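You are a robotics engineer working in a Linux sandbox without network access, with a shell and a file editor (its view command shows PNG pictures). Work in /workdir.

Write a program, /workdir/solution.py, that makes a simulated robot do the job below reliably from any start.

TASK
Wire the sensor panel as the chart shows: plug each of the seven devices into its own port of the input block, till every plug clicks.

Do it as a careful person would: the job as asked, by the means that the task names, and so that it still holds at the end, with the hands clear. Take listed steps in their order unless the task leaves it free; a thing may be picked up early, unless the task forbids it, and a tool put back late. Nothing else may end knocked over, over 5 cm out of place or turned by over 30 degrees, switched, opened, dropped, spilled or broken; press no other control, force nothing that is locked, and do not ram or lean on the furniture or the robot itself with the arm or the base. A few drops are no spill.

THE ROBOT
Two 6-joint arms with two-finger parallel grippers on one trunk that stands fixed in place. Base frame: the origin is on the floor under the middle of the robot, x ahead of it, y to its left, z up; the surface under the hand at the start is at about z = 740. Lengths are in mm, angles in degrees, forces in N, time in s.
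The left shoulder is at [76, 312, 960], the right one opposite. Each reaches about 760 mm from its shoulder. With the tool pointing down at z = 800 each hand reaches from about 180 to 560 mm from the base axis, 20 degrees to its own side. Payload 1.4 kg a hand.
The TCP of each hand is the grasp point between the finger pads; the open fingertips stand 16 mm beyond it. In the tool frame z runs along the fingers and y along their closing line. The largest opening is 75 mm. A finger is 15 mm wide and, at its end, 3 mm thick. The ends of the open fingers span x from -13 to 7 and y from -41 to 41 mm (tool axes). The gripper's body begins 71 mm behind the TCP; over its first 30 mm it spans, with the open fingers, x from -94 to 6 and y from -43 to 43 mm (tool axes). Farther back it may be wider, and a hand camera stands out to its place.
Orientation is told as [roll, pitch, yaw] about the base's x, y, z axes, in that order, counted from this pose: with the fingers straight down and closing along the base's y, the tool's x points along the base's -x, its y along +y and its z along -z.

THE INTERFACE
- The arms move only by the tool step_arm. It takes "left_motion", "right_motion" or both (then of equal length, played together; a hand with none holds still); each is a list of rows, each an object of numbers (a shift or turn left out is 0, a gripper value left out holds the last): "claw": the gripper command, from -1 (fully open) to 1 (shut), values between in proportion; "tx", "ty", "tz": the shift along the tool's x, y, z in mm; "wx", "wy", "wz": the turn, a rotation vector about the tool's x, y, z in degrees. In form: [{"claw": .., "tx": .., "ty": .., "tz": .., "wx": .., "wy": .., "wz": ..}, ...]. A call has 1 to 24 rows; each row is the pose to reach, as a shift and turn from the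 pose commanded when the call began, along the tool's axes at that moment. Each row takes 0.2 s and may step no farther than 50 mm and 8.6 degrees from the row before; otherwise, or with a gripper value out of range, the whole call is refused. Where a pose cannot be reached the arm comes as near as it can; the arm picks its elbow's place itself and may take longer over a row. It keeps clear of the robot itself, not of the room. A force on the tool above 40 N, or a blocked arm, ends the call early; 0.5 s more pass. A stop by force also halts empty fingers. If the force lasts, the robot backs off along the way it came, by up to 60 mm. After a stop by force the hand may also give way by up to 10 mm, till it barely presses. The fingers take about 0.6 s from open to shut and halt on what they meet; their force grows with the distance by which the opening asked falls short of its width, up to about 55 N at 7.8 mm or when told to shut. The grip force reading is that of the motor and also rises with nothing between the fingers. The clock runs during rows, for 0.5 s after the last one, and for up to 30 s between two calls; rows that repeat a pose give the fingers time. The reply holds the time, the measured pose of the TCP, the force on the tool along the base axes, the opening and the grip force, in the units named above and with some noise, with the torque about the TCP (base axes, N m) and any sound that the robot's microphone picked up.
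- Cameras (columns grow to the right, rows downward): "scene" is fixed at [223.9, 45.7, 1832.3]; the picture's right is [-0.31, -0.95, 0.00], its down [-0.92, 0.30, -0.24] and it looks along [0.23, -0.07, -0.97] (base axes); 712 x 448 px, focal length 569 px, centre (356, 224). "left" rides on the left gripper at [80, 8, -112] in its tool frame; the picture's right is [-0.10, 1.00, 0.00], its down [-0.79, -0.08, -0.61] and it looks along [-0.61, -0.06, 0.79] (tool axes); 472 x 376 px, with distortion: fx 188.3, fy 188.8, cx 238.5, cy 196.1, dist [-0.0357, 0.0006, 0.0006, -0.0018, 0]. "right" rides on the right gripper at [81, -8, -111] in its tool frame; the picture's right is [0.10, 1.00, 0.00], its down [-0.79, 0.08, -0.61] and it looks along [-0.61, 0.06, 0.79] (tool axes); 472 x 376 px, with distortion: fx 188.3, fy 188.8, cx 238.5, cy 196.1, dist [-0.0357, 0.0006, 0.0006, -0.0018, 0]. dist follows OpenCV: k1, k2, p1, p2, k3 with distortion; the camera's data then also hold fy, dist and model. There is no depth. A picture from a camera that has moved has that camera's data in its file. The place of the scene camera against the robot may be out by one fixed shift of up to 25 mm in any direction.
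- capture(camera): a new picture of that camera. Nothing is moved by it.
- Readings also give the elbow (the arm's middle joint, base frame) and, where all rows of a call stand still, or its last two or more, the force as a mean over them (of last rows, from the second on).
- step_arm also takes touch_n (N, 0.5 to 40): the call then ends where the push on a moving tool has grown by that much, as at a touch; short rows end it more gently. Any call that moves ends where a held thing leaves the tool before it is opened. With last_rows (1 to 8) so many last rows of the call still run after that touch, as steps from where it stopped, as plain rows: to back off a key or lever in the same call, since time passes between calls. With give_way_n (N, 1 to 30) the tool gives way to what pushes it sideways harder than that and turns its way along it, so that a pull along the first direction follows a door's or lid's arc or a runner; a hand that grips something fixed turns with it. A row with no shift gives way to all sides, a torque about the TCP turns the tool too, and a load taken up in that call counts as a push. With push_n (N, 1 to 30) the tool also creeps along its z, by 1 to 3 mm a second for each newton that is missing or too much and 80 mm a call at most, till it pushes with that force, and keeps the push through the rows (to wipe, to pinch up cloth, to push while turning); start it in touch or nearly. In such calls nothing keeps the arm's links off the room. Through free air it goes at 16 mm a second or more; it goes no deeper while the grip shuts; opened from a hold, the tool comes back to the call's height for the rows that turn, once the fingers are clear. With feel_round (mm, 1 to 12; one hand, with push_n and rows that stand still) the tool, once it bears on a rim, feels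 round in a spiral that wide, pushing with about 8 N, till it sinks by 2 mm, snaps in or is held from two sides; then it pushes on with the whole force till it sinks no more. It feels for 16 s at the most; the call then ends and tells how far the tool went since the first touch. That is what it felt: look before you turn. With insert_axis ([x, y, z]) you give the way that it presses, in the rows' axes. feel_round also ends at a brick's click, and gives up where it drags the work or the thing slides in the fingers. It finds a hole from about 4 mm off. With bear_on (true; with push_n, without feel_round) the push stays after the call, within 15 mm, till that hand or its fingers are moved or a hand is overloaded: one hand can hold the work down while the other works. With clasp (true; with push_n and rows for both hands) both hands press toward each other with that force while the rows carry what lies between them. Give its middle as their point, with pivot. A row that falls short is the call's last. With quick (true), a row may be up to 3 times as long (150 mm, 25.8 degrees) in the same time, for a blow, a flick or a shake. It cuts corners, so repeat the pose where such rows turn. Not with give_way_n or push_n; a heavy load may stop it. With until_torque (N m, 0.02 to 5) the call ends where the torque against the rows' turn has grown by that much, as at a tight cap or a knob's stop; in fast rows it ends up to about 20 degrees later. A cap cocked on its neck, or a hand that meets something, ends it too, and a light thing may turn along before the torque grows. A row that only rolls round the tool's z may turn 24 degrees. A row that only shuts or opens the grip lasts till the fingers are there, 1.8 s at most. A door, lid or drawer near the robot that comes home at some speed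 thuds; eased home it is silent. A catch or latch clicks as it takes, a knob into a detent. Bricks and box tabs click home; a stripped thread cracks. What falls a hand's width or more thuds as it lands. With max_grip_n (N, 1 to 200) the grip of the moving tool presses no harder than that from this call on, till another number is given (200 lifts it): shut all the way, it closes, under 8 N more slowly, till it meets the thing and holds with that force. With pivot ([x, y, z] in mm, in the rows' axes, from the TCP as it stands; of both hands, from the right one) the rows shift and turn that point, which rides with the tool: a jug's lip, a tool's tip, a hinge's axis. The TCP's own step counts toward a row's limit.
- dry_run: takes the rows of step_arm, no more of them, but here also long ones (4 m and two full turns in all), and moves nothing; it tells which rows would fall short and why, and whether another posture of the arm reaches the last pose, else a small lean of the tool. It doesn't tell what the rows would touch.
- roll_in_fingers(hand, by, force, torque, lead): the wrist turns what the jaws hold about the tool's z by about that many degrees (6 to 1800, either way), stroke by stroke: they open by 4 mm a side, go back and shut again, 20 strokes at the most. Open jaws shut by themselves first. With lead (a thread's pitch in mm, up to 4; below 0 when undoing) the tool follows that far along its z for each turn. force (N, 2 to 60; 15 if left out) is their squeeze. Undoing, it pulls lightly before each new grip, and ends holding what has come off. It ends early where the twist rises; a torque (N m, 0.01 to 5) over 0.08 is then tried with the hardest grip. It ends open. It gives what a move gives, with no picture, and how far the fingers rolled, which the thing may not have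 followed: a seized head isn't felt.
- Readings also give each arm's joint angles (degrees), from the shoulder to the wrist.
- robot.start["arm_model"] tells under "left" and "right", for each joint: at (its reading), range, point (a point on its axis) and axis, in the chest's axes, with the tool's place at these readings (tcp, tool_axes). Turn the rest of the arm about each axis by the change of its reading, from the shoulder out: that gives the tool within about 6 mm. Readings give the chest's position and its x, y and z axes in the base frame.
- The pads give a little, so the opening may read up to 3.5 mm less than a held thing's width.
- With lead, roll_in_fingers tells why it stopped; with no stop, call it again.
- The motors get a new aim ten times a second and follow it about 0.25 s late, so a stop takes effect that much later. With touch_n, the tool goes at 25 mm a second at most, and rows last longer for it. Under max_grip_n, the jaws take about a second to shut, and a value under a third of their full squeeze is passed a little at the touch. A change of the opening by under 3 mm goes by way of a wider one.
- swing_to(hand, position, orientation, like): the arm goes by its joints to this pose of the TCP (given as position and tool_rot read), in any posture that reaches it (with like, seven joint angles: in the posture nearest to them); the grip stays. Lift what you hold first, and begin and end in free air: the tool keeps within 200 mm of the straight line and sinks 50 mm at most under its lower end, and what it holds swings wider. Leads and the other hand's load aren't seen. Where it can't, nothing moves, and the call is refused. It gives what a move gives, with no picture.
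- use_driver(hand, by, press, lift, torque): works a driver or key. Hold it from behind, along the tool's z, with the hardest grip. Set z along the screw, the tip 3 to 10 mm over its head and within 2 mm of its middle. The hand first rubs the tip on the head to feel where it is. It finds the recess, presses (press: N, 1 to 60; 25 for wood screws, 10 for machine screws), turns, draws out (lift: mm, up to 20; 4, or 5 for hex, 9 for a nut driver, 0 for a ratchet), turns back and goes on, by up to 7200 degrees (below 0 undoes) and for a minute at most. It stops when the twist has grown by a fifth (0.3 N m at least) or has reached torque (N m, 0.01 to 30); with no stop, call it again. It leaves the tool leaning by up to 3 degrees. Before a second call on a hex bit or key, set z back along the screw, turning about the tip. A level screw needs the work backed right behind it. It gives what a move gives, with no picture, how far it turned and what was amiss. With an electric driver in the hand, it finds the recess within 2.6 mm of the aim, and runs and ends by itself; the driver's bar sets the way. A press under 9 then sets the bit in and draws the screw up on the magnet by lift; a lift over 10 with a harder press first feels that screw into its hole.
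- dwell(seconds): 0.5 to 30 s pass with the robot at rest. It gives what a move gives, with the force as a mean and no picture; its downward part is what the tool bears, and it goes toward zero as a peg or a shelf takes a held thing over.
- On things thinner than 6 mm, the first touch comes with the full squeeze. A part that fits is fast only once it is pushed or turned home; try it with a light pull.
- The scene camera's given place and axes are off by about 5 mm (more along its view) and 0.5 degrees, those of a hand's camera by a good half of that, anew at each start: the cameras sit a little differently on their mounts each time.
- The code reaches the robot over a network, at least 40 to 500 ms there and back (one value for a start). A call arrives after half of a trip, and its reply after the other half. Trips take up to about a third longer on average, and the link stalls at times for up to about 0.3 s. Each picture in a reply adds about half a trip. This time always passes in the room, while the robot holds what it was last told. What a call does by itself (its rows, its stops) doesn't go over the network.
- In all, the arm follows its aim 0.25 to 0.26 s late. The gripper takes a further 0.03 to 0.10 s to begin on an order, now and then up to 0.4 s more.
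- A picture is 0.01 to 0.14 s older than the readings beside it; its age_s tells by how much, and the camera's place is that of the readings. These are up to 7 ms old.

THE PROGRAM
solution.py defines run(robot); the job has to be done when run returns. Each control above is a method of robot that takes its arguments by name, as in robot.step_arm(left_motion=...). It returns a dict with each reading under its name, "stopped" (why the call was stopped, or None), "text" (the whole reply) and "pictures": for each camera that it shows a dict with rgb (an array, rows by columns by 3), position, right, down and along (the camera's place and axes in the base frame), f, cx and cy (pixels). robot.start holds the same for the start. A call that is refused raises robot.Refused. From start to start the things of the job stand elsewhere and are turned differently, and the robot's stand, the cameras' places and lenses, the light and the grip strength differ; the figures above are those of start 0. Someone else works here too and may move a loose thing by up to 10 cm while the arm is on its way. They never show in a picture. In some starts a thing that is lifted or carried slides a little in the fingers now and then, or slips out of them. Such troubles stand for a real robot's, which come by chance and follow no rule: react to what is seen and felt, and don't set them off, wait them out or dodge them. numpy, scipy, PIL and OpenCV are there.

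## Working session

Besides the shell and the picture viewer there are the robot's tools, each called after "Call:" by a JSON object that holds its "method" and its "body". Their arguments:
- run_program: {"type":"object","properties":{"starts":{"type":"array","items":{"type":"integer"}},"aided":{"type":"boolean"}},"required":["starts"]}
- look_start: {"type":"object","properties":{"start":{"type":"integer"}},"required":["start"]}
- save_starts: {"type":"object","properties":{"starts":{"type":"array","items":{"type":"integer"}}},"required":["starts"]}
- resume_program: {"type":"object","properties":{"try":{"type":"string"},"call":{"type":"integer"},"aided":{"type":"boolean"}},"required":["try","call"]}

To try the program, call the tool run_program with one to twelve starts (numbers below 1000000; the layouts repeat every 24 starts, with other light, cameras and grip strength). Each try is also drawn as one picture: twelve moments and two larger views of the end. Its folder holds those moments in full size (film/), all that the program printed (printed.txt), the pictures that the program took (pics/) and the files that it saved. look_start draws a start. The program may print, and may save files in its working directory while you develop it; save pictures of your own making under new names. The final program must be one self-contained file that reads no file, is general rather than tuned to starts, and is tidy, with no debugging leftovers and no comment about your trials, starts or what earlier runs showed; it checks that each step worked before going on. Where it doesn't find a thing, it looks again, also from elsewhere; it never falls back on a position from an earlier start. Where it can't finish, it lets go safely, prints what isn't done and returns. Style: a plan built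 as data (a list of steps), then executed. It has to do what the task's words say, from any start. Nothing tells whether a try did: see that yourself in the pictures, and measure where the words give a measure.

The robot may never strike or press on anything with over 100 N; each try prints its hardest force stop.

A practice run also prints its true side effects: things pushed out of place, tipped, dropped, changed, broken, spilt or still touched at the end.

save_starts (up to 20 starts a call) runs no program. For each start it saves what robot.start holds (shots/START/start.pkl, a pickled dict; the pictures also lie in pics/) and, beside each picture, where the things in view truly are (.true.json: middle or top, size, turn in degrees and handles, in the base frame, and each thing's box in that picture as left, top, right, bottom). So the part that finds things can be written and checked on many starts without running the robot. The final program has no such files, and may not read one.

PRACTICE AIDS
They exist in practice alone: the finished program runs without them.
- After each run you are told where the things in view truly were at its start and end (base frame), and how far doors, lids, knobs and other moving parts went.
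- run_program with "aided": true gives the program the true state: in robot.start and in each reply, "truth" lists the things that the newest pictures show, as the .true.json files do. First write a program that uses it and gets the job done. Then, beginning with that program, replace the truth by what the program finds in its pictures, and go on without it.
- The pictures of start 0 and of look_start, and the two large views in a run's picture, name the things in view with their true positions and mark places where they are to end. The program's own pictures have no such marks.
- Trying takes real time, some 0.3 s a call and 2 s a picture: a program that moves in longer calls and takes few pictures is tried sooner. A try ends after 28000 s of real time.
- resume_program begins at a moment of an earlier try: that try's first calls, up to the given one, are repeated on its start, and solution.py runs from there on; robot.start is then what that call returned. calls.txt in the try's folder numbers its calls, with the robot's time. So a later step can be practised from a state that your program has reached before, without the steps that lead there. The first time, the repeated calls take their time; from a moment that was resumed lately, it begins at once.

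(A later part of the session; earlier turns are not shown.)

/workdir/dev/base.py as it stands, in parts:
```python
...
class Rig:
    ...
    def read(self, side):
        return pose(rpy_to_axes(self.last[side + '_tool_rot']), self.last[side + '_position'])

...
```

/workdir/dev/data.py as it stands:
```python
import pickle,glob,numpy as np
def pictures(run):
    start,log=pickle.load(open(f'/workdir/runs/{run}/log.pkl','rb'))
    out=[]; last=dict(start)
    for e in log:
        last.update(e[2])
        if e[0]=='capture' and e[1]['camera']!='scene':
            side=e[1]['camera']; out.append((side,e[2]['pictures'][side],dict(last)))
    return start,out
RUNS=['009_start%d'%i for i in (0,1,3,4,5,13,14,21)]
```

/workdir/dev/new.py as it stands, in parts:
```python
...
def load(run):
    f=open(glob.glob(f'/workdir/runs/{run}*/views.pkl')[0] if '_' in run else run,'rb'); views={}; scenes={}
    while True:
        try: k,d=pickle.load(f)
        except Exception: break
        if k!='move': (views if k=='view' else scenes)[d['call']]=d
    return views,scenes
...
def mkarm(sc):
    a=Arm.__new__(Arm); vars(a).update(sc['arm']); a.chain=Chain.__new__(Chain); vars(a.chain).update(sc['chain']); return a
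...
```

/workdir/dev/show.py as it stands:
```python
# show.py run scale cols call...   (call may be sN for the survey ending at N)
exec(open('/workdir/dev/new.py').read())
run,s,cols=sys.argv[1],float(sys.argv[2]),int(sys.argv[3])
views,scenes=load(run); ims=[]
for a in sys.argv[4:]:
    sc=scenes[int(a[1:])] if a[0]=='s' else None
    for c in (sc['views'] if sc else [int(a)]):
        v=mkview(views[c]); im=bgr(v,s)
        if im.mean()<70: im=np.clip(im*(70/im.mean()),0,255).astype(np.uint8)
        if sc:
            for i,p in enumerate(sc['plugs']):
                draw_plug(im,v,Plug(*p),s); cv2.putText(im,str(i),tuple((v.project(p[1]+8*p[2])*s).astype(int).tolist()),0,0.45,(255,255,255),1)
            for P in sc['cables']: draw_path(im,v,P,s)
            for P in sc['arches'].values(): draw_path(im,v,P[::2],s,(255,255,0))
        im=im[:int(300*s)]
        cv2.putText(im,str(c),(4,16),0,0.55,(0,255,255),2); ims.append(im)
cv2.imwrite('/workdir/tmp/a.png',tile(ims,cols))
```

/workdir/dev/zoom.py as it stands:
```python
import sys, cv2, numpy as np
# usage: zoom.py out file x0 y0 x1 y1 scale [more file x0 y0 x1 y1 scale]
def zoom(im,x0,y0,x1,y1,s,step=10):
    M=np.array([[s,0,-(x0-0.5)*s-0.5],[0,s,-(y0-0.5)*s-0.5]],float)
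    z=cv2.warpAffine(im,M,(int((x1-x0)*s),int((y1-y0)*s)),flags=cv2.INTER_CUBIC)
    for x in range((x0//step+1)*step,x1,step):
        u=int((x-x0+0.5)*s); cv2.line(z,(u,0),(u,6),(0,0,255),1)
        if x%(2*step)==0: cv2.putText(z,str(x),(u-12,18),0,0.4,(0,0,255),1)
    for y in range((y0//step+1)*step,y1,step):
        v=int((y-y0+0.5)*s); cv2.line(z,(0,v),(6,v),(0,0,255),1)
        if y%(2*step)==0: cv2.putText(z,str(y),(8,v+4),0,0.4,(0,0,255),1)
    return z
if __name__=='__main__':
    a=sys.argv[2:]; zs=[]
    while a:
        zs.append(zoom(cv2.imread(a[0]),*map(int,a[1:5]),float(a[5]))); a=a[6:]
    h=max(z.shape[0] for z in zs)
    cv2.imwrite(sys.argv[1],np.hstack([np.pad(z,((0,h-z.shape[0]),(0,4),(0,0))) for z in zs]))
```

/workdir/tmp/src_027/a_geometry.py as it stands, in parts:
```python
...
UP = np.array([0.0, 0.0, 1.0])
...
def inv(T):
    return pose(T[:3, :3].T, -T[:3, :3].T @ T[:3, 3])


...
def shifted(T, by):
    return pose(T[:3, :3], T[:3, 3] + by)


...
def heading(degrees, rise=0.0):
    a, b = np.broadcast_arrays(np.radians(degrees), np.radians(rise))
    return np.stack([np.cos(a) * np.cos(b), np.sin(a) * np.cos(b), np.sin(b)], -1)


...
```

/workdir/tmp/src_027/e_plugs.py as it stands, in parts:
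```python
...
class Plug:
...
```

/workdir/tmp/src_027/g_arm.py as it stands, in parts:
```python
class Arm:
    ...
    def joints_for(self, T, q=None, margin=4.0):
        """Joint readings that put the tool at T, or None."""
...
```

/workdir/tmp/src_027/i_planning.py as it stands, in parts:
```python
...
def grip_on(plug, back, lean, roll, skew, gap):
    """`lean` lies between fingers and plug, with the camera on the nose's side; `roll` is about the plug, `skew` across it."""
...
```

```bash
cd /workdir && for s in 8 12 22 20; do echo == $s; grep -E "survey|choices|chosen|held back|hold gap|SETBACK|STEP plug|place" runs/028_start$s/trace.txt | sed -n '/SUPPLY\|NET., /,$p' | tail -14 | cut -c1-330 | sed 's/  */ /g'; done
```

```text
== 8
#139 t273 c46 held back 33.3 deep 3.2 side 1.7 lean 69 score 0.69
#142 t276 c46 hold gap 14.4 slide -0.5 score 0.44 tip [31.7 0. 20. ]
#145 t288 c51 hold gap 14.4 slide -0.6 score 0.31 tip [31.2 0. 19.8]
#231 t434 c55 === STEP plug_in ['SUPPLY', '24 V']
#241 t455 c69 survey [(0, 'b', 0.73, 157, -279, 8, 119, 0), (1, 'b', 0.68, 196, -262, 8, 117, 0), (2, 'y', 0.79, -77, -274, 8, 82, 0), (3, 'y', 0.72, 37, -254, 8, 91, 0), (4, 'y', 0.75, -5, -254, 8, 91, 0), (5, 'y', 0.8, -119, -267, 8, 81, 0)] {(0, 1): 0.84, (1, 0): 0.82, (2, 5): 0.7, (3, 4): 0.7, (4, 3): 0.7, (5, 2): 0.69}
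#241 t455 c77 choices [(([ 157., -279.]), ([100., -15., 0., 24., 34.]), 17.6), (([ 196., -262.]), ([120., -15., 0., 20., 34.]), 24.3)]
#241 t455 c77 chosen [100. -15. 0. 24. 34.]
#248 t484 c78 held back 36.3 deep -1.0 side -0.1 lean 100 score 0.48
#251 t487 c78 hold gap 14.5 slide 0.8 score 0.38 tip [36.6 0. 5.3]
#251 t487 c78 SETBACK SUPPLY the grip is not fit for a socket
#251 t487 c79 place [ 82. -295. 8.] 75 4.1
#265 t517 c93 survey [(0, 'b', 0.77, 187, -238, 8, 91, 0), (1, 'b', 0.75, 76, -286, 8, 135, 0), (2, 'y', 0.8, -77, -274, 8, 82, 0), (3, 'y', 0.76, -5, -254, 8, 90, 0), (4, 'y', 0.73, 37, -255, 8, 90, 0), (5, 'y', 0.82, -119, -267, 8, 82, 0)] {(0, 1): 0.89, (1, 0): 0.9, (2, 5): 0.68, (3, 4): 0.72, (4, 3): 0.73, (5, 2): 0.67}
#265 t517 c99 choices [(([ 187., -238.]), ([ 70., -15., -20., 32., 34.]), 17.4), (([ 76., -286.]), ([100., 0., 0., 32., 34.]), 12.8)]
#265 t517 c99 chosen [100. 0. 0. 32. 34.]
== 12
#234 t525 c67 survey [(0, 'b', 0.75, 125, -285, 8, 125, 0), (1, 'b', 0.73, 160, -262, 8, 126, 0), (2, 'y', 0.78, -181, -145, 8, 64, 0), (3, 'y', 0.7, -7, -255, 8, 86, 0), (4, 'y', 0.69, 35, -259, 8, 86, 0), (5, 'y', 0.75, -142, -163, 8, 65, 0)] {(0, 1): 0.93, (1, 0): 0.93, (2, 5): 0.9, (3, 4): 0.71, (4, 3): 0.71, (5, 2): 0.89}
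#234 t525 c72 choices [(([ 125., -285.]), ([120., 0., 0., 32., 34.]), 15.3), (([ 160., -262.]), ([ 70., 0., 180., 32., 34.]), 16.6)]
#234 t525 c72 chosen [120. 0. 0. 32. 34.]
#241 t551 c73 held back 36.1 deep 2.1 side 0.5 lean 120 score 0.37
#244 t555 c73 hold gap 14.0 slide 1.4 score 0.23 tip [31.3 0. -9.6]
#244 t555 c73 SETBACK SUPPLY the grip is not fit for a socket
#244 t555 c75 place [ 82. -295. 8.] 75 4.3
#258 t590 c89 survey [(0, 'b', 0.72, 72, -271, 8, 141, 0), (1, 'b', 0.73, 126, -184, 8, 124, 0), (2, 'y', 0.79, -181, -146, 8, 65, 0), (3, 'y', 0.69, -7, -256, 8, 85, 0), (4, 'y', 0.64, 35, -259, 8, 85, 0), (5, 'y', 0.76, -142, -164, 8, 65, 0)] {(0, 1): 0.94, (1, 0): 0.94, (2, 5): 0.9, (3, 4): 0.7, (4, 3): 0.68, (5, 2): 0.9}
#258 t590 c95 choices [(([ 72., -271.]), ([100., 0., 0., 32., 34.]), 12.8), (([ 126., -184.]), ([ 85., -15., -20., 32., 34.]), 16.9)]
#258 t590 c95 chosen [100. 0. 0. 32. 34.]
#264 t617 c96 held back 32.7 deep 1.9 side -1.1 lean 100 score 0.5
#267 t621 c96 hold gap 14.1 slide 1.6 score 0.36 tip [33.5 0. 3.1]
#267 t621 c96 SETBACK SUPPLY the grip is not fit for a socket
#267 t621 c97 place [ 82. -295. 8.] 75 4.3
== 22
#163 t301 c50 hold gap 13.9 slide -1.6 score 0.24 tip [31.4 0. 23.3]
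#228 t426 c53 === STEP plug_in ['SUPPLY', '24 V']
#238 t449 c68 survey [(0, 'b', 0.78, 171, -265, 8, 118, 0), (1, 'b', 0.78, 133, -282, 8, 117, 0), (2, 'b', 0.31, 0, -163, 27, -93, 0), (3, 'y', 0.8, -76, -263, 8, 101, 0), (4, 'y', 0.77, -5, -269, 8, 84, 0), (5, 'y', 0.82, -117, -271, 8, 100, 0), (6, 'y', 0.74, 36, -274, 8, 84, 0)] {(0, 1): 0.88, (1, 0): 0.88, (3, 5): 0.68, (4, 
#238 t449 c75 choices [(([ 171., -265.]), ([ 85., -15., 180., 32., 34.]), 17.9), (([ 133., -282.]), ([ 70., 0., 180., 32., 34.]), 15.4)]
#238 t449 c75 chosen [ 70. 0. 180. 32. 34.]
#246 t477 c76 held back 35.3 deep -1.6 side 0.6 lean -110 score 0.56
#249 t480 c76 hold gap 14.0 slide 1.7 score 0.37 tip [-34.3 0. -3. ]
#249 t480 c76 SETBACK SUPPLY the grip is not fit for a socket
#249 t480 c77 place [ 50. -328. 8.] 75 11.1
#262 t508 c88 survey [(0, 'b', 0.64, 142, -208, 8, 100, 0), (1, 'b', 0.54, 43, -281, 8, 132, 0), (2, 'b', 0.34, 0, -163, 27, -93, 1), (3, 'y', 0.8, -76, -263, 8, 101, 0), (4, 'y', 0.58, -5, -240, 8, 79, 0), (5, 'y', 0.83, -117, -271, 8, 101, 0), (6, 'y', 0.5, 17, -236, 8, 90, 0), (7, 'y', 0.32, -3, -241, 26, 83, -13)] {(0, 1): 0
#262 t508 c91 choices [(([ 142., -208.]), ([ 72., -8., -10., 32.]), 11.7), (([ 43., -281.]), ([ 72., -8., -10., 32.]), 8.9)]
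#262 t508 c91 chosen [ 72. -8. -10. 32.]
#268 t528 c92 held back 33.4 deep -1.8 side -3.0 lean 72 score 0.69
#271 t531 c92 hold gap 14.0 slide 2.7 score 0.61 tip [33.8 0. 23.8]
== 20
#154 t301 c51 SETBACK NET a finger stands on something
#167 t327 c63 survey [(0, 'g', 0.74, -53, 203, 13, 153, -13), (1, 'y', 0.77, -197, 174, 8, -88, 0), (2, 'y', 0.79, -155, 175, 8, -90, 0), (3, 'y', 0.75, 53, 284, 8, -96, 0), (4, 'y', 0.78, -126, 310, 8, -72, 0), (5, 'y', 0.77, 9, 262, 8, -92, 0), (6, 'y', 0.57, -166, 297, 8, -69, 0)] {(0, 'NETWORK'): 0.65, (1, 2): 0.85, (2, 1): 
#167 t327 c64 choices [(([-53., 203.]), ([100., 15., 0., 32., 34.]), 16.2)]
#167 t327 c64 chosen [100. 15. 0. 32. 34.]
#174 t346 c65 held back 32.6 deep 3.2 side -0.1 lean 87 score 0.68
#177 t349 c65 hold gap 14.2 slide 0.8 score 0.33 tip [33.5 0. 9.8]
#177 t349 c65 SETBACK NET the grip is not fit for a socket
#177 t349 c66 place [-71. 239. 8.] 171 7.8
#192 t381 c79 survey [(0, 'g', 0.72, -50, 225, 8, 154, 0), (1, 'y', 0.78, -197, 174, 8, -90, 0), (2, 'y', 0.77, 9, 262, 8, -92, 0), (3, 'y', 0.79, -155, 175, 8, -90, 0), (4, 'y', 0.77, -126, 310, 8, -72, 0), (5, 'y', 0.74, 53, 284, 8, -96, 0), (6, 'y', 0.57, -166, 297, 8, -70, 0)] {(0, 'NETWORK'): 0.83, (1, 3): 0.86, (2, 5): 0.8
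#192 t381 c79 choices [(([-50., 225.]), ([72., 0., 0., 32.]), 5.1)]
#192 t381 c79 chosen [72. 0. 0. 32.]
#201 t402 c81 held back 33.3 deep -3.0 side 0.2 lean 72 score 0.6
#204 t406 c81 hold gap 14.5 slide 0.6 score 0.43 tip [31.3 0. 24.4]
#207 t417 c85 hold gap 14.0 slide -0.1 score 0.27 tip [31.2 0. 24.4]
```

```bash
cd /workdir && grep -n "def regrip" -A42 tmp/src_021/j_actions.py | cut -c1-200; grep -n "def regrip_poses\|def regrip_place\|def cage" -A22 tmp/src_021/i_planning.py | cut -c1-200; cat dev/cage.py | head -30
```

```text
217:    def regrip(self, arm, held, socket, strain):
218-        """Lays the held plug on the table, keeps it between the loosened fingers while the wrist is lowered, and grips it anew."""
219-        plug = regrip_place(arm, self.bench, held, socket)
220-        if plug is None:
221-            raise Setback('there is no room to change the grip')
222-        back = (held.tip - PAD) @ held.axis
223-        first = grip_on(plug, back, max(slope_in_hand(held)[0], LOW_SLOPE + 5), 0, 0, HOLD_GAP).tool
224-        if not self.go(arm, shifted(first, 22 * UP), held=held, strain=strain, speed=0.6):
225-            raise Setback('the way to the table is blocked')
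226-        self.look(arm)
227-        note('regrip from lean', round(slope_in_hand(held)[0])) #DEV
228-        truth('carried', arm, held) #DEV
229-        self.touch_down(arm, first)
230-        arm.grip(CAGE_GAP)
231-        for _ in range(3):
232-            grip = grip_on(plug, GRIP_BACK, LOW_SLOPE, 0, 0, CAGE_GAP)
233-            self.touch_down(arm, grip.tool, speed=0.5)
234-            held = self.between_fingers(arm, grip, 7.0)
235-            plug = moved(held, arm.tool())
236-            plug = Plug(plug.colour, plug.tip * [1, 1, 0] + REST_HEIGHT * UP, grip.plug.axis)
237-            if fits_socket(held, 4.0):
238-                break
239-        self.close_and_lift(arm)
240-        return self.check_hold(arm, held)
241-
242-    def check_hold(self, arm, held):
243-        """Looks how far the plug has slid along its axis; fails if it is not in the fingers."""
244-        view = self.look(arm)
245-        T = view.T @ inv(arm.mount)
246-        seen = moved(slide_plug(view, moved(held, T), (T[:3, :3] @ held.axis)[None], [5.0]), inv(T))
247-        note('hold gap', arm.gap, 'slide', round((seen.tip - held.tip) @ held.axis, 1), 'score', round(seen.score, 2), 'tip', seen.tip) #DEV
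248-        truth('hold', arm, seen) #DEV
249-        if not 10 < arm.gap < 18.5:
250-            raise Setback('the plug is not in the fingers')
251-        return seen if seen.score > 0.25 else held
252-
253-    def lay_out(self, arm, held, socket):
254-        """Lets the lead's free end dangle, and sets it down where the way to the socket will leave it easy to take."""
255-        watch('picked', self, arm) #DEV
256-        goal = hang_pose(arm, self.bench, held, socket)
257-        if goal is not None and self.go(arm, goal, held=held):
258-            watch('hung', self, arm) #DEV
259-            arm.line(shifted(goal, -75 * UP), speed=0.2)
154:def regrip_place(arm, bench, held, socket=None):
155-    """A place for the held plug that leaves room to lower the wrist over it, or None."""
156-    spots = spots_on_table(arm, socket, twists=np.arange(-45, 76, 20), reaches=(120, 140))
157-    ways = [(LOW_SLOPE, 0), (max(slope_in_hand(held)[0], LOW_SLOPE + 5), 0)]
158-    return nearest_place(arm, held, free_places(arm, bench, held, spots, ways, [9, 12, 4]))
159-
160-
161-def hang_pose(arm, bench, held, socket):
162-    """The tool's pose that lets the lead's free end dangle beyond the place where it is to lie, or None."""
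163-    for cost, plug in free_places(arm, bench, held, spots_on_table(arm, socket), [(70, 0)], [12, 16, 4]):
164-        for radius, give in itertools.product((HANG_RADIUS, HANG_RADIUS - 45), (0, -20, -40, -60)):
165-            over = SOCKETS[socket] + radius * unit((plug.at(GRIP_BACK) - SOCKETS[socket]) * [1, 1, 0])
166-            R = upright(held, -10 * arm.sign, over, give)[:3, :3]
167-            tail = over * [1, 1, 0] + [-25 + 0.3 * give, 0, HANG_HEIGHT]
168-            T = pose(R, tail - R @ held.at(PLUG_LENGTH))
169-            q = arm.joints_for(T, arm.rest, margin=12.0)
170-            if q is not None and arm.joints_for(shifted(T, -75 * UP), q, margin=8.0) is not None:
171-                note('hang for', plug.at(33).round(), round(cost, 1), 'radius', radius, 'give', give, q.round()) #DEV
172-                return T
173-    return None
174-
175-
176-def upright(held, yaw, tip, give=0.0):
exec(open('/workdir/dev/tru.py').read().split("if __name__")[0])
for d in sorted(glob.glob(f'/workdir/runs/{sys.argv[1]}*')):
    run=d.split('/')[-1]; R=list(rows(run)); out=[]
    for i,r in enumerate(R):
        if r['name']=='carried':
            prev=R[i-2]['name'] if i>1 else ''
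            fresh=R[i-1]['name']=='hold' and R[i-2]['name']=='lying' and R[i-3]['name'] not in ('carried','lying')
            L=[]
            for s in R[i+1:i+6]:
                if s['name']=='lying': L.append(s)
                else: break
            if L and fresh:
                s=L[0]; up=lambda s:s['tilt']-(180-s['mytilt'])
                sock=r['step']; dev=[d for d,p in WIRING if p==sock]
                where=''
                if dev:
                    v=s['centre']-6.5*s['axis']-SOCKETS[dev[0]]; where=f"r{np.hypot(*v[:2]):.0f} tw{(bearing_of(s['axis'])-bearing_of(v)+180)%360-180:.0f}"
                out.append(f"{sock}#{r['c']} {where} up{up(r):.0f}>{up(s):.0f} e{s['e'][0]:.0f},{s['e'][2]:.0f}")
    print(run[-2:],' | '.join(out))
```

```bash
cd /workdir && python3 dev/sum.py 021 | grep -E "R#|==" | cut -c1-230
```

```text
== 021_start1
NETWORK #33 g[100 15 -20 32 33] z-2b33d-1s-2 h15/-2 R#44 z-0b34d2s-1 h14/2 y-35#62(7,4,1)(-6,0,-3)ppppp(-12,0,-12)ppppp(2,-1,-12)pppppNC
NETWORK R#131 z4b30d-2s7 h8/18 !! the plug is not in the fingers
24 V #278 g[85 0 0 32 33] z-0b33d3s-2 h14/0 R#289 z1b31d1s0 h14/2 y25#305(4,1,0)(-3,1,1)(-11,-2,-4)pppp<STOP#334>ph14/6 (4,0,-10)pppp<STOP#353>pNC
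24 V R#361 z1b30d1s0 h14/4 y25#378(2,0,-1)pp(-2,1,1)pp(-12,-1,0)(3,0,-3)C^0 OK
1 #477 g[85 0 0 32 33] z-0b33d3s-3 h14/0 R#489 z2b32d1s0 h14/0 y-20#504(5,3,0)(0,0,-2)C^2 OK
2 R#654 z2b29d1s2 h14/2 y20#672(0,1,1)pph14/-5 NC
2 R#686 z2b29d-0s0 h17/0 y20#700(8,2,4)(0,2,1)pp(-7,4,0)(1,2,-5)C^0 OK
BIN A R#811 z2b35d-0s0 h14/1 y-70#833(-3,6,-1)(-6,3,-2)(-12,4,-6)(5,5,-1)NC
BIN A R#872 z2b31d-0s1 h14/0 y-75#895(-1,2,0)(-7,6,0)(-10,2,-1)(0,0,-5)C^1 OK
BIN C #1010 g[85 0 -20 20 33] z-0b34d3s1 h14/4 R#1023 z1b33d2s9 h14/2 y-20#1044(8,0,0)(0,0,-4)ppppC^1 OK
5 #1083 g[100 0 0 32 33] z0b34d2s-4 h14/0 R#1095 z1b30d1s-2 h14/2 y-20#1110(0,5,-4)(0,1,-2)ppppph14/-8 (-12,3,-14)ppppph14/-10 (4,1,-12)pppppNC
5 R#1181 z1b41d1s0 z1b40d1s0 z1b40d1s0 h15/1 y-20#1205(-1,2,-14)ppppph14/11 (-5,1,-12)ppppph14/-6 (-9,1,-14)ppppph14/-6 (2,2,-14)pppppNC
5 R#1287 z2b32d0s-5 h14/-2 h14/-4 y-20#1306(0,0,-11)ppppph14/-6 (-5,2,-13)ppppp(-10,2,-13)ppppph12/6 (4,1,-13)p<STOP#1375>pNC
5 #1393 g[100 0 0 32 33] z-2b33d3s1 h14/0 R#1406 z0b41d2s0 z1b40d1s-1 z1b40d1s0 h14/2 y-20#1426(5,-1,-1)NC
5 R#1435 z1b42d2s0 z1b42d1s0 z1b42d1s0 h14/2 NC
5 R#1453 z1b37d1s0 z1b37d2s0 z1b37d1s0 h14/1 y-20#1471(-1,0,-6)pC^1 OK
6 #1564 g[85 0 0 32 33] z-0b35d3s0 h14/0 R#1576 z2b31d0s0 h14/1 y20#1589(1,2,-4)pC^0 OK
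== 021_start4
NET #72 g[85 0 0 32 33] z0b31d2s0 h14/1 R#83 z2b33d0s1 h14/2 y-25#100(-1,0,-2)C^1 OK
SUPPLY #120 g[85 0 0 32 33] z1b34d2s1 h15/-2 R#132 <STOP#135>z0b38d3s0 z0b37d2s0 z0b37d2s0 h14/2 y20#155(4,-3,0)(-7,0,-1)(-9,0,-4)ppppph14/4 NC
SUPPLY R#190 z1b39d2s-1 z1b39d2s-1 z1b39d2s-1 h14/1 NC
SUPPLY R#217 z0b39d2s-1 z1b40d1s-1 z0b39d2s-1 h14/3 y20#240(11,-1,5)NC
SUPPLY R#339 z1b34d1s0 h14/5 y20#358(-2,0,-3)ppppph14/6 NC
SUPPLY R#378 z1b32d1s-2 h14/7 y20#398(-3,2,-3)ppppph14/6 NC
SUPPLY #430 g[85 0 0 32 33] z1b32d2s5 h14/4 R#442 z2b34d-0s2 h14/2 y20#463(4,-2,0)(-9,2,-4)ppppph14/5 NC
SUPPLY R#493 z1b37d1s2 z1b38d1s2 z2b38d0s2 h14/0 y20#522(-2,1,0)pph14/7 NC
SUPPLY R#536 z2b37d-0s0 z3b37d-0s1 h14/6 NC
SUPPLY #571 g[85 0 0 32 33] z2b35d0s0 h14/0 R#583 z1b28d1s2 z2b28d-0s3 z2b27d0s2 h14/8 y20#612(3,2,0)(-5,1,-6)ppppph14/4 (-12,-1,-8)ppppp(1,-1,-10)pppp<STOP#670>pNC
SUPPLY R#678 z3b38d-1s2 z2b39d-0s2 z2b38d-0s2 h14/4 y20#706(-1,0,0)pph14/7 NC
SUPPLY R#720 z3b40d-1s2 z2b40d-0s2 z3b40d-1s2 h14/2 y20#747(5,0,0)NC
SUPPLY R#848 z4b37d-2s-1 h14/2 y20#869(3,-2,0)(0,-2,0)pp(-5,0,0)(1,0,-4)C^0 OK
24 V #919 g[85 0 0 32 33] z-0b32d3s-1 h15/1 R#932 z1b19d1s0 z2b18d0s1 z2b18d0s1 h15/-1 NC
24 V R#953 z2b32d0s4 <STOP#961>h0/-3 !! the plug is not in the fingers
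24 V #976 g[85 0 -20 32 33] z-0b33d3s1 h14/4 R#989 z1b35d1s0 h14/2 y25#1003(1,-1,-3)pC^-1 OK
1 R#1148 z3b29d-0s1 z3b29d-0s1 z2b29d-0s1 h17/0 y-20#1172(1,0,-2)pC^1 OK
3 #1352 g[85 0 0 32 33] z1b29d2s-1 h17/0 R#1365 z2b18d0s-2 z2b17d1s2 z2b17d0s2 h18/0 NC
3 R#1387 z1b17d1s-3 z2b17d1s-2 z2b17d0s-2 h18/0 NC
3 R#1410 z1b16d1s-2 z2b16d0s-2 z2b16d0s-2 h18/0 NC
3 #1445 g[85 0 0 32 33] z1b32d2s0 h14/0 R#1456 z2b36d-0s-1 h14/3 y-20#1469(2,0,-3)C^1 OK
NEST R#1708 z2b37d0s0 z2b37d0s0 z2b37d0s0 h14/1 y70#1737(-2,2,-2)pC^0 OK
6 #1760 g[85 0 0 32 33] z0b34d2s-2 h14/0 R#1773 z1b25d1s1 z1b25d1s1 z1b25d1s1 h17/0 NC
6 R#1794 z2b30d1s1 h14/2 y20#1808(4,2,-2)(-9,0,-5)p(-9,0,-5)p(5,2,-4)NC
6 R#1849 z2b36d1s0 h14/1 y20#1863(0,2,-4)p(0,2,-2)p(-13,-1,-6)(1,2,-6)pNC
6 #1922 g[85 0 0 32 33] z-0b33d3s-4 h14/0 R#1933 z2b36d-0s1 h14/3 !! the way to the socket is blocked
6 #1963 g[85 0 0 32 33] z-0b34d3s-1 h14/0 R#1974 z1b36d1s0 h14/2 y20#1989(5,4,-1)(-8,0,-6)p(-9,1,-6)p(6,1,-4)NC
6 R#2028 z2b38d1s-1 z2b38d1s-1 z1b38d1s-1 h14/1 y15#2049(-1,1,-6)p(-1,1,-4)p(-4,3,-1)(0,1,-7)pNC
6 R#2092 z2b40d1s0 z1b40d1s0 z1b40d1s1 h14/2 NC
6 R#2179 z1b33d1s0 h14/2 y20#2194(2,2,-3)p(1,2,-1)p(-12,1,-6)p(2,2,-6)pNC
6 R#2244 z1b35d1s0 h14/1 y20#2258(1,1,-4)p(1,2,-2)p(-13,0,-6)p(1,2,-6)pNC
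6 #2317 g[85 0 0 32 33] z-2b33d4s-1 h14/0 R#2329 z1b32d1s1 h14/0 y20#2342(2,2,-3)p(1,2,-1)p(-12,0,-6)p(4,1,-1)NC
6 R#2385 z1b32d1s0 h14/0 y20#2400(3,2,-3)pp(-10,-1,-5)p(-10,2,-5)p(4,2,-5)ppNC
6 R#2451 z1b30d1s0 h14/0 <STOP#2464>!! the way to the socket is blocked
6 #2482 g[85 0 0 32 33] z-1b34d3s-1 h14/0 R#2493 z2b34d0s2 h14/1 !! the way to the socket is blocked
== 021_start5
NETWORK #47 g[70 15 20 32 33] z-1b35d-0s0 h14/3 R#58 z3b39d-1s0 z2b37d-0s0 h14/1 y-30#85(-3,0,-5)C^1 OK
NET #106 g[85 0 0 32 33] z5b36d-2s-1 h14/0 R#119 z1b38d1s-1 z0b38d2s-1 z1b36d1s0 h14/0 y-25#137(0,0,-4)C^2 OK
24 V #198 g[100 -15 -20 32 33] z1b34d2s-1 h15/-4 R#210 z4b35d-2s3 h14/-2 h13/-18 NC
24 V R#226 z1b34d1s3 h0/-3 !! the plug is not in the fingers
24 V #248 g[70 0 0 32 33] z0b36d2s2 h16/-9 R#262 <STOP#265>z2b30d-0s4 h14/-2 h14/4 y25#277(-4,-1,-12)ppppph14/-6 (-6,-2,-14)ppppp(-13,-1,-12)(0,0,-14)pppppNC
24 V R#346 z2b30d0s8 h14/-1 y25#363(-2,0,-11)ppppp(-6,-2,-9)pppp<STOP#396>p(-13,-1,-12)ppppp(2,-1,-12)p<STOP#431>pNC
24 V R#439 z2b29d0s9 h14/-1 y25#455(-2,1,-11)ppppp(-9,0,-12)ppppp(-14,-1,-13)(0,0,-13)pppppNC
24 V #557 g[85 -15 20 32 33] z-1b32d-1s4 h14/8 R#569 z1b29d1s9 z3b36d-0s4 h14/-8 h14/-8 y25#589(-4,0,-13)ppppp(-9,-2,-11)ppppp(-12,-1,-11)ppppp(2,-1,-11)pppppNC
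24 V R#668 z3b29d-1s8 h13/-4 <STOP#679>!! the lead has slipped out of the fingers
3 #949 g[85 0 0 32 33] z-0b32d3s-4 h14/-1 R#961 z1b34d1s0 h14/1 y-20#976(6,0,-1)(0,0,-3)C^1 OK
5 #1061 g[85 0 0 32 33] z0b35d2s-3 h14/2 R#1072 z1b35d1s-1 h14/2 y-20#1087(4,0,-3)C^0 OK
NEST #1107 g[85 -15 -20 32 33] z1b36d-2s0 h14/2 R#1121 z3b42d-1s0 z3b42d-1s0 z3b42d-1s0 h15/0 NC
NEST R#1150 z3b42d-1s0 z3b42d-1s0 z3b42d-1s0 h14/0 NC
NEST R#1179 z3b40d-1s0 z3b40d-1s0 z3b40d-1s0 h14/1 NC
NEST R#1279 z2b34d-0s0 h14/0 y70#1299(2,0,-2)C^0 OK
== 021_start7
NET #77 g[85 0 0 32 33] z-1b35d4s-2 h14/0 R#88 z0b30d2s2 h14/1 y-25#103(0,0,-3)C^3 OK
SUPPLY #123 g[70 0 20 32 33] z-0b32d2s-2 h14/0 R#135 z1b39d1s0 z1b38d1s-1 z1b40d2s0 h14/2 NC
SUPPLY R#160 z1b38d1s0 z-1b38d3s0 z1b38d1s0 h14/0 y20#187(0,-1,-3)C^0 OK
1 #290 g[85 0 0 32 33] z-0b33d3s3 h14/0 R#301 z1b32d1s1 h14/0 y-20#314(-1,0,-5)C^1 OK
3 #457 g[85 0 0 32 33] z-0b36d3s0 h14/0 R#469 z1b30d1s1 h15/0 y-20#483(0,0,-5)C^0 OK
6 #655 g[85 0 0 32 33] z-2b34d5s0 h14/0 R#667 z2b31d0s0 h14/1 y20#680(0,2,-5)pC^0 OK
== 021_start8
NET #76 g[85 0 0 32 33] z-2b33d5s1 h14/0 R#89 z-0b24d2s2 z0b24d2s2 z0b24d2s2 h17/0 <STOP#101>!! the lead has slipped out of the fingers
NET #114 g[100 0 0 20 33] z0b36d2s2 h14/0 R#126 z1b21d1s0 z2b20d-0s2 z4b20d-2s2 h17/0 NC
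NET R#147 z0b17d2s-2 z1b17d1s-2 z0b30d2s-1 h15/6 h15/-15 y-25#167(-4,0,-12)pppp<STOP#179>ph15/5 (-6,0,-12)pppp<STOP#198>ph16/-16 (-14,1,-11)h16/-15 (2,0,-12)pppppNC
NET R#236 z1b33d1s-1 h17/-8 h17/7 y-25#251(-3,1,-12)ppppph17/7 (-7,0,-10)ppppph17/7 (-11,0,-10)ppppph17/9 (2,2,-10)pppppNC
NET #343 g[85 0 0 20 33] z3b34d1s0 h14/-1 R#357 z1b29d1s0 h17/0 y-25#376(-4,2,-5)pC^1 OK
SUPPLY #398 g[100 -15 0 32 33] z0b37d-2s-1 h14/0 R#410 z4b49d-2s-3 z3b50d-1s-3 z3b51d-1s-3 h10/3 <STOP#429>!! the lead has slipped out of the fingers
SUPPLY R#474 z5b35d-3s0 h14/2 y20#496(1,0,-4)pC^0 OK
24 V #519 g[100 0 0 32 33] z-1b30d3s2 h14/1 R#531 z3b18d-0s0 z3b17d-1s-1 z3b17d-1s-1 h16/0 NC
24 V R#555 z4b25d-2s2 z3b26d-1s1 z3b25d-1s0 h0/4 !! the plug is not in the fingers
24 V #585 g[85 0 0 32 33] z0b32d2s1 h14/0 R#596 z4b20d-1s2 z4b19d-2s2 z3b19d-1s2 h17/1 NC
24 V R#619 z4b25d-1s4 z4b27d-2s2 z4b29d-2s2 h15/-16 h15/-10 NC
24 V R#641 z4b31d-2s4 h15/-1 h15/-5 y25#657(-2,0,-11)pppppNC
24 V #690 g[100 -15 20 32 33] z1b31d1s2 h14/-1 R#701 z3b32d-1s12 h18/-7 h18/-15 NC
24 V R#717 z4b10d-2s0 z4b10d-2s-1 z6b10d-4s-1 h18/-1 NC
24 V R#739 z3b24d-1s2 z3b24d-2s0 z3b25d-1s0 h0/5 !! the plug is not in the fingers
24 V #769 g[100 0 0 32 33] z-0b32d3s2 h15/1 R#780 z3b31d-1s1 h14/1 y25#794(-2,2,-4)pC^2 OK
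2 #973 g[120 0 0 32 33] z2b33d1s2 h14/2 R#985 z4b54d-2s5 z4b54d-2s5 z3b50d-1s3 h14/1 NC
2 R#1008 z4b28d-1s0 z3b28d-1s0 z3b28d-1s0 h15/0 y20#1031(3,4,-1)(-4,3,-1)(-12,-1,-5)ppppp(2,1,-4)C^1 OK
3 #1131 g[70 0 0 32 33] z-1b28d3s2 h16/2 R#1142 z1b27d2s-2 z1b27d1s-2 z0b27d2s-2 h17/0 y-20#1160(0,-1,-4)C^0 OK
NEST #1272 g[85 0 0 32 33] z2b32d0s2 h14/0 R#1286 z3b35d-1s2 h14/2 y70#1307(2,-5,2)(-8,-3,-4)ppppph15/4 (-12,-2,-10)ppppph15/8 (1,-1,-12)pppppNC
NEST R#1375 z6b40d-4s2 z6b40d-4s-5 z6b42d-4s-1 h14/8 h14/-6 y65#1406(-2,-2,-4)ppppph14/7 (-7,-3,-12)ppppph14/3 (-13,-1,-11)ppppph14/7 (1,-1,-10)pppppNC
NEST R#1483 z7b41d-5s-2 z7b41d-5s-2 z7b40d-5s-4 h14/1 y65#1514(-3,-2,-4)ppppph14/4 (-8,-1,-13)ppppph14/9 (-11,-2,-11)ppppp(2,-2,-12)pppppNC
NEST #1604 g[85 0 0 32 33] z-1b33d2s-5 h14/2 R#1616 z6b38d-5s0 z7b38d-5s0 z7b38d-5s0 h14/0 y70#1646(-3,-2,-6)ppppph14/-12 (-6,-2,-8)ppppph14/-14 (-12,-1,-11)ppppp(1,-1,-14)pppppNC
NEST R#1723 z3b35d-1s-4 h0/-5 !! the plug is not in the fingers
NEST #1745 g[70 15 0 32 33] z4b33d-5s4 h14/0 R#1760 z6b32d-4s-1 h14/0 y65#1783(0,-6,1)(-7,-3,0)(-10,-4,-4)(5,-5,1)NC
NEST R#1820 z6b29d-4s-2 h15/2 y70#1843(-6,-2,1)(-7,0,-4)ppppph15/-10 (-14,0,-13)h15/-10 (0,-4,-10)NC
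NEST R#1889 z8b29d-6s-1 h14/1 y70#1911(-3,-3,-3)ppppph14/-9 (-7,-2,-9)ppppp(-11,-1,-11)ppppp(1,-2,-10)pppppNC
NEST R#2100 z5b36d-3s-2 h14/0 y70#2121(-2,-4,-4)(-7,-3,-3)ppppph14/8 (-10,0,-10)ppppp(2,-2,-10)pppppNC
NEST R#2186 z6b40d-4s-2 z5b29d-3s-8 z6b40d-4s-2 h14/1 y65#2215(-2,-3,-5)ppppph14/9 (-6,-2,-10)ppppph14/12 (-12,-2,-11)ppppp(2,-2,-10)pppppNC
NEST #2305 g[85 0 20 32 33] z2b28d0s0 h14/-1 R#2318 z6b22d-4s-1 z6b17d-4s-3 z7b16d-5s-3 h14/-1 NC
NEST R#2349 z7b20d-5s-2 z7b21d-6s-2 z8b20d-6s-2 h14/0 NC
NEST R#2381 z7b18d-6s-2 z8b18d-6s-2 z8b18d-6s-2 h14/0 NC
== 021_start9
NET #75 g[85 0 0 32 33] z0b33d2s-2 h14/1 R#87 z-2b33d4s2 h14/0 y-25#100(4,-1,0)(-4,0,-3)C^1 OK
24 V #174 g[85 0 0 32 33] z1b32d2s-1 h14/0 R#186 z1b30d1s-1 h14/3 y25#199(2,-1,-2)pC^1 OK
3 #455 g[100 0 20 32 33] z0b30d2s2 h14/-1 R#466 z0b30d2s-2 h14/1 y-20#481(4,0,-2)ppppp(-7,0,-3)ppppph14/-7 (-10,2,-9)ppppph14/-10 (1,0,-13)pppppNC
3 R#562 z0b52d2s3 z-0b51d2s3 z0b51d2s3 h10/2 NC
3 R#582 z-0b30d2s-2 h2/-1 !! the plug is not in the fingers
6 #766 g[85 0 0 32 33] z1b34d2s-2 h14/0 R#779 z3b24d-0s-1 z2b24d-0s-1 z2b24d-0s-1 h17/0 NC
6 R#800 z3b23d-1s1 z2b23d-0s1 z2b23d-0s1 h18/0 NC
6 R#822 z2b20d-0s1 z2b19d-0s2 z2b20d-0s2 h18/0 NC
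```

```bash
cd /workdir && cat > tmp/r1.py <<'EOF'
exec(open('/workdir/dev/new.py').read())
views,scenes=load('028_start8')
arm=[mkarm(sc) for sc in scenes.values() if sc['side']=='right'][0]
print(arm.chain.low,arm.chain.high, inv(arm.base)[:3,3])
for y in (-220,-300,-380):
  print('y',y,'  heading',' '.join('%4d'%h for h in range(-30,231,15)))
  for x in range(-160,221,40):
    row=[]
    for h in range(-30,231,15):
        p=Plug('black',np.array([x,y,8.])+34*heading(h),heading(h)); ok='   .'
        for slope in (59,63,67,72,77,85,100,120):
            g=grip_on(p,34,slope,0,0,32); q=arm.joints_for(g.tool,arm.rest)
            if q is not None and arm.joints_for(shifted(g.tool,45*UP),q) is not None: ok='%4d'%slope; break
        row.append(ok)
    print('x %4d          '%x,' '.join(row))
EOF
python3 tmp/r1.py
```

```text
[-148.  -88.    2.  -88.    2. -118.] [173. 118. 175.  88. 178. 118.] [482.57  38.24 740.  ]
y -220   heading  -30  -15    0   15   30   45   60   75   90  105  120  135  150  165  180  195  210  225
x -160             67    .    .    .    .    .    .   59   59   59   59   59   59   59   59   59   59   59
x -120             59    .    .    .    .    .    .   59   59   59   59   59   59   59   59   59   59   59
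x  -80             59    .    .    .    .    .    .   59   59   59   59   59   59   59   63   63   63   63
x  -40              .    .    .    .    .    .    .   59   59   59   59   59   63   67   72   72   72   67
x    0              .    .    .    .    .    .    .   59   59   59   59   63   72   77   77   77   77   77
x   40              .    .    .    .    .    .    .   59   59   59   63   77   85   85  100  100  100   85
x   80              .    .    .    .    .    .    .   59   59   59   85  100  100  100  100  100  100  100
x  120              .    .    .    .    .    .    .   59   59    .  120  120  120  120  120  120  120  120
x  160              .    .    .    .    .    .    .   59    .    .    .    .  120  120  120  120  120  120
x  200              .    .    .    .    .    .    .    .    .    .    .    .    .    .    .    .    .    .
y -300   heading  -30  -15    0   15   30   45   60   75   90  105  120  135  150  165  180  195  210  225
x -160              .    .    .    .    .    .   59   59   59   59   59   59   59   59   59   59   59   59
x -120              .    .    .    .    .    .   59   59   59   59   59   59   59   59   59   59   59   59
x  -80              .    .    .    .    .    .   59   59   59   59   59   59   59   59   63   63   59   59
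x  -40              .    .    .    .    .    .   59   59   59   59   59   59   63   67   67   67   67   63
x    0              .    .    .    .    .    .   59   59   59   59   59   67   72   77   77   77   77   72
x   40              .    .    .    .    .    .   59   59   59   59   67   77   85   85   85   85   85   85
x   80              .    .    .    .    .    .   59   59   59   72   85  100  100  100  100  100  100  100
x  120              .    .    .    .    .    .   59   59    .  120  120  120  120  120  120  120  120  120
x  160              .    .    .    .    .    .    .    .    .    .    .  120  120  120  120  120  120  120
x  200              .    .    .    .    .    .    .    .    .    .    .    .    .    .  120  120    .    .
y -380   heading  -30  -15    0   15   30   45   60   75   90  105  120  135  150  165  180  195  210  225
x -160              .    .    .    .    .   63   67   72   72   72   63   59   59   59   59   59   59   59
x -120              .    .    .    .    .   59   67   72   72   72   63   59   59   59   59   59   59   59
x  -80              .    .    .    .    .   59   67   72   72   72   63   59   59   63   63   59   59   59
x  -40              .    .    .    .    .   59   63   72   72   67   63   63   67   67   67   67   63   59
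x    0              .    .    .    .    .    .   63   72   72   67   63   72   77   77   77   77   72   67
x   40              .    .    .    .    .    .   63   67   72   67   72   85   85   85   85   85   85   77
x   80              .    .    .    .    .    .   63   67   72   85  100  100  100  100  100  100  100  100
x  120              .    .    .    .    .    .   63   67    .  120  120  120  120  120  120  120  120  120
x  160              .    .    .    .    .    .   63    .    .    .  120  120  120  120  120  120  120  120
x  200              .    .    .    .    .    .    .    .    .    .    .    .    .  120  120    .    .    .
```

```bash
cd /workdir && sed -n '/^#138 /,/^#146 /p' runs/028_start5/trace.txt | cut -c1-260 | sed 's/  */ /g'; sed -n '/^#66 /,/^#73 /p' runs/028_start5/trace.txt | cut -c1-260 | sed 's/  */ /g'; ls runs/028_start5; grep -E "^ *(120|119|118)\b" runs/028_start11/calls.txt | cut -c1-900
```

```text
#138 t248 c38 pressed 24.0 -5 F [-10.9, 6.2, 17.9] tip [-1. -1. -9.] False
#139 t248 c38 TRUTH ('pressed', 'left', [71.6, 127.3, 50.0], [-0.02, -0.014, -1.0], [0.777, 0.629, -0.025], [551.0, 109.0, 793.0], 14, 164.0, [764.0, 822.0])
#141 t251 c38 follow 1 miss [ 0.2 -2.7 0. -0.2 -1.4 0.7] way [-1. -1. -1. 1. -0. -0.] sag [-0.01 -0.38 -0.07 -0.2 -0.14 0.12] stick [1. 1. 1.1 1.3 1.1 0.9] q [ 11. 43. 107. -18. 56. -21.] F [6.3, -3.3, -14.6]
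#141 t251 c38 SETBACK NETWORK the plug does not go in
#141 t251 c39 place [ 82. 295. 8.] -75 4.2
#141 t251 c41 route cost 4.3 length 2.7
#142 t255 c41 call step_arm left F [-4.3, 1.5, 1.6] gap 14.6 ['stopped in row 4 (left hand): the force on the tool passed its limit at 40 N (the readings are from after the stop); the commanded pose is now the mea']
#142 t255 c41 follow 1 miss [-16.9 23.4 -53.9 79.6 20.6 123.5] way [-0. 1. 1. -1. -0. -0.] sag [ 0.08 -0.79 -0.06 -0.29 -0.58 0.45] stick [1. 1.1 1.1 1.2 1.2 0.9] q [ 10. 39. 113. -19. 55. -25.] F [-4.3, 1.5, 1.6]
#144 t258 c41 call swing_to left F [-0.3, 0.5, 0.4] gap 32.5 {'hand': 'left'} []
#145 t259 c41 follow 1 miss [-0.02 0.93 -0.37 0.95 0.16 -0.09] way [-0. -1. -1. 1. -0. -0.] sag [ 0.08 -0.79 -0.06 -0.29 -0.58 0.45] stick [1. 1.1 1.1 1.2 1.2 0.9] q [ 10. 31. 112. -12. 56. -25.] F [-0.1, 0.9, -4.3]
#146 t262 c41 follow 1 miss [ 0.16 -0.18 0.42 -0.05 0.55 -0.22] way [-1. 1. -1. 1. 1. -1.] sag [ 0.07 -0.29 -0.22 0.17 -0.45 0.36] stick [1. 1.1 1.1 1.3 1.2 0.9] q [ 3. 37. 67. 71. 78. -55.] F [-12.2, 0.0, -2.3]
#66 t138 c34 look left share 0.52 surprise [ 0.23 0.3 -0.16 -0.06 -0.02 -0.05]
#66 t138 c34 TRUTH ('lowered', 'left', [70.6, 129.4, 57.0], [0.023, -0.015, -1.0], [0.774, 0.633, 0.008], [548.0, 111.0, 796.0], 6, 167.0, [768.0, 824.0])
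#68 t141 c34 follow 0 miss [-0.3 -1.9 -0. 1.3 -1. 0.1] way [ 1. -1. -0. 1. 0. 0.] sag [-0.12 -0.17 -0.12 -0.14 -0.15 0.01] stick [0.9 0.9 0.9 1.3 1.1 1. ] q [ 11. 43. 112. -29. 56. -19.] F [6.6, -3.7, -12.0]
#69 t143 c34 follow 1 miss [ 0.46 -0.42 -0.69 -0.78 0.23 -0.12] way [ 1. -1. -1. 1. 1. 1.] sag [-0.12 -0.17 -0.12 -0.14 -0.15 0.01] stick [0.9 0.9 0.9 1.3 1.1 1. ] q [ 12. 43. 109. -24. 57. -19.] F [-2.9, 2.0, -5.0]
#70 t143 c34 look left share 0.55 surprise [-0.04 0.12 -0.78 0.03 -0.06 0.01]
#70 t143 c34 settle [ -8.6 0. -11. ]
#71 t144 c34 follow 1 miss [ 0.34 -0.47 -0.68 -0.63 -0.12 -0.02] way [ 1. -1. -1. -1. 1. -1.] sag [ 0.1 -0.34 -0.42 -0.48 -0.03 -0.05] stick [0.9 0.9 1. 1.2 1.2 1. ] q [ 12. 43. 109. -24. 57. -19.] F [-2.8, 3.7, -4.8]
#71 t144 c34 settle [ -8.8 -1. -10.2]
#72 t145 c34 follow 1 miss [ 0.4 -0.47 -0.53 -0.88 0.13 0.01] way [ 1. -1. -1. -1. -1. -0.] sag [ 0.24 -0.52 -0.68 -0.71 -0.08 -0.05] stick [0.9 1. 1. 1.3 1.1 1. ] q [ 12. 43. 109. -23. 57. -19.] F [-3.9, 3.4, -5.8]
#72 t145 c34 settle [-8.8 -0.8 -9.9]
#72 t145 c34 TRUTH ('before', 'left', [71.1, 128.7, 58.5], [-0.033, 0.005, -0.999], [0.76, 0.649, -0.022], [549.0, 111.0, 796.0], 8, 168.0, [769.0, 824.0])
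#73 t147 c34 follow 0 miss [ 0.3 0.7 -0.4 -2.3 -0.2 -0.1] way [ 1. 1. -1. -1. 1. 0.] sag [ 0.4 -0.7 -0.9 -1. -0. -0. ] stick [1. 1. 1.1 1.3 1.1 1. ] q [ 12. 43. 109. -23. 57. -19.] F [-14.0, 7.0, 7.5]
calls.txt
film
film.png
pics
printed.txt
solution.py
trace.txt
views.pkl
118 239.8 s step_arm
119 239.9 s capture
120 243.1 s step_arm
```

```bash
cd /workdir && grep -E "survey|choices|chosen" runs/028_start5/trace.txt | cut -c1-300 | sed -n 4,7p; python3 - <<'EOF'
import sys
exec(open('/workdir/dev/new.py').read())
v,s=load('028_start5'); print(list(s))
EOF
python3 dev/show.py 028_start5 1.3 2 s153
```

```text
#154 t279 c52 survey [(0, 'g', 0.67, -86, 205, 14, 146, -17), (1, 'g', 0.55, 54, 193, 23, -122, 42), (2, 'y', 0.75, -49, 233, 8, -93, 0), (3, 'y', 0.78, -89, 254, 8, -90, 0), (4, 'y', 0.7, -3, 218, 8, -77, 0), (5, 'y', 0.66, 39, 219, 8, -78, 0)] {(0, 1): 0.75, (1, 0): 0.62, (2, 5): 0.86, (3, 2): 0.7
#154 t279 c55 choices [(([-86., 205.]), ([100.,  15., -20.,  32.,  34.]), 16.7), (([ 54., 193.]), ([85., 15., 20., 32., 34.]), 22.5)]
#154 t279 c55 chosen [100.  15. -20.  32.  34.]
#177 t334 c71 survey [(0, 'g', 0.54, -128, 337, 8, 166, 0), (1, 'g', 0.56, 69, 211, 8, -124, 10), (2, 'y', 0.74, -85, 247, 8, -92, 0), (3, 'y', 0.68, -49, 234, 8, -94, 0), (4, 'y', 0.61, -3, 218, 8, -79, 0), (5, 'y', 0.59, 38, 219, 8, -78, 0), (6, 'y', 0.37, -32, 322, 5, -96, 13)] {(0, 1): 0.88, (1,
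[33, 154, 177]Traceback (most recent call last):
  File "/workdir/dev/show.py", line 6, in <module>
    sc=scenes[int(a[1:])] if a[0]=='s' else None
       ~~~~~~^^^^^^^^^^^^
KeyError: 153
```

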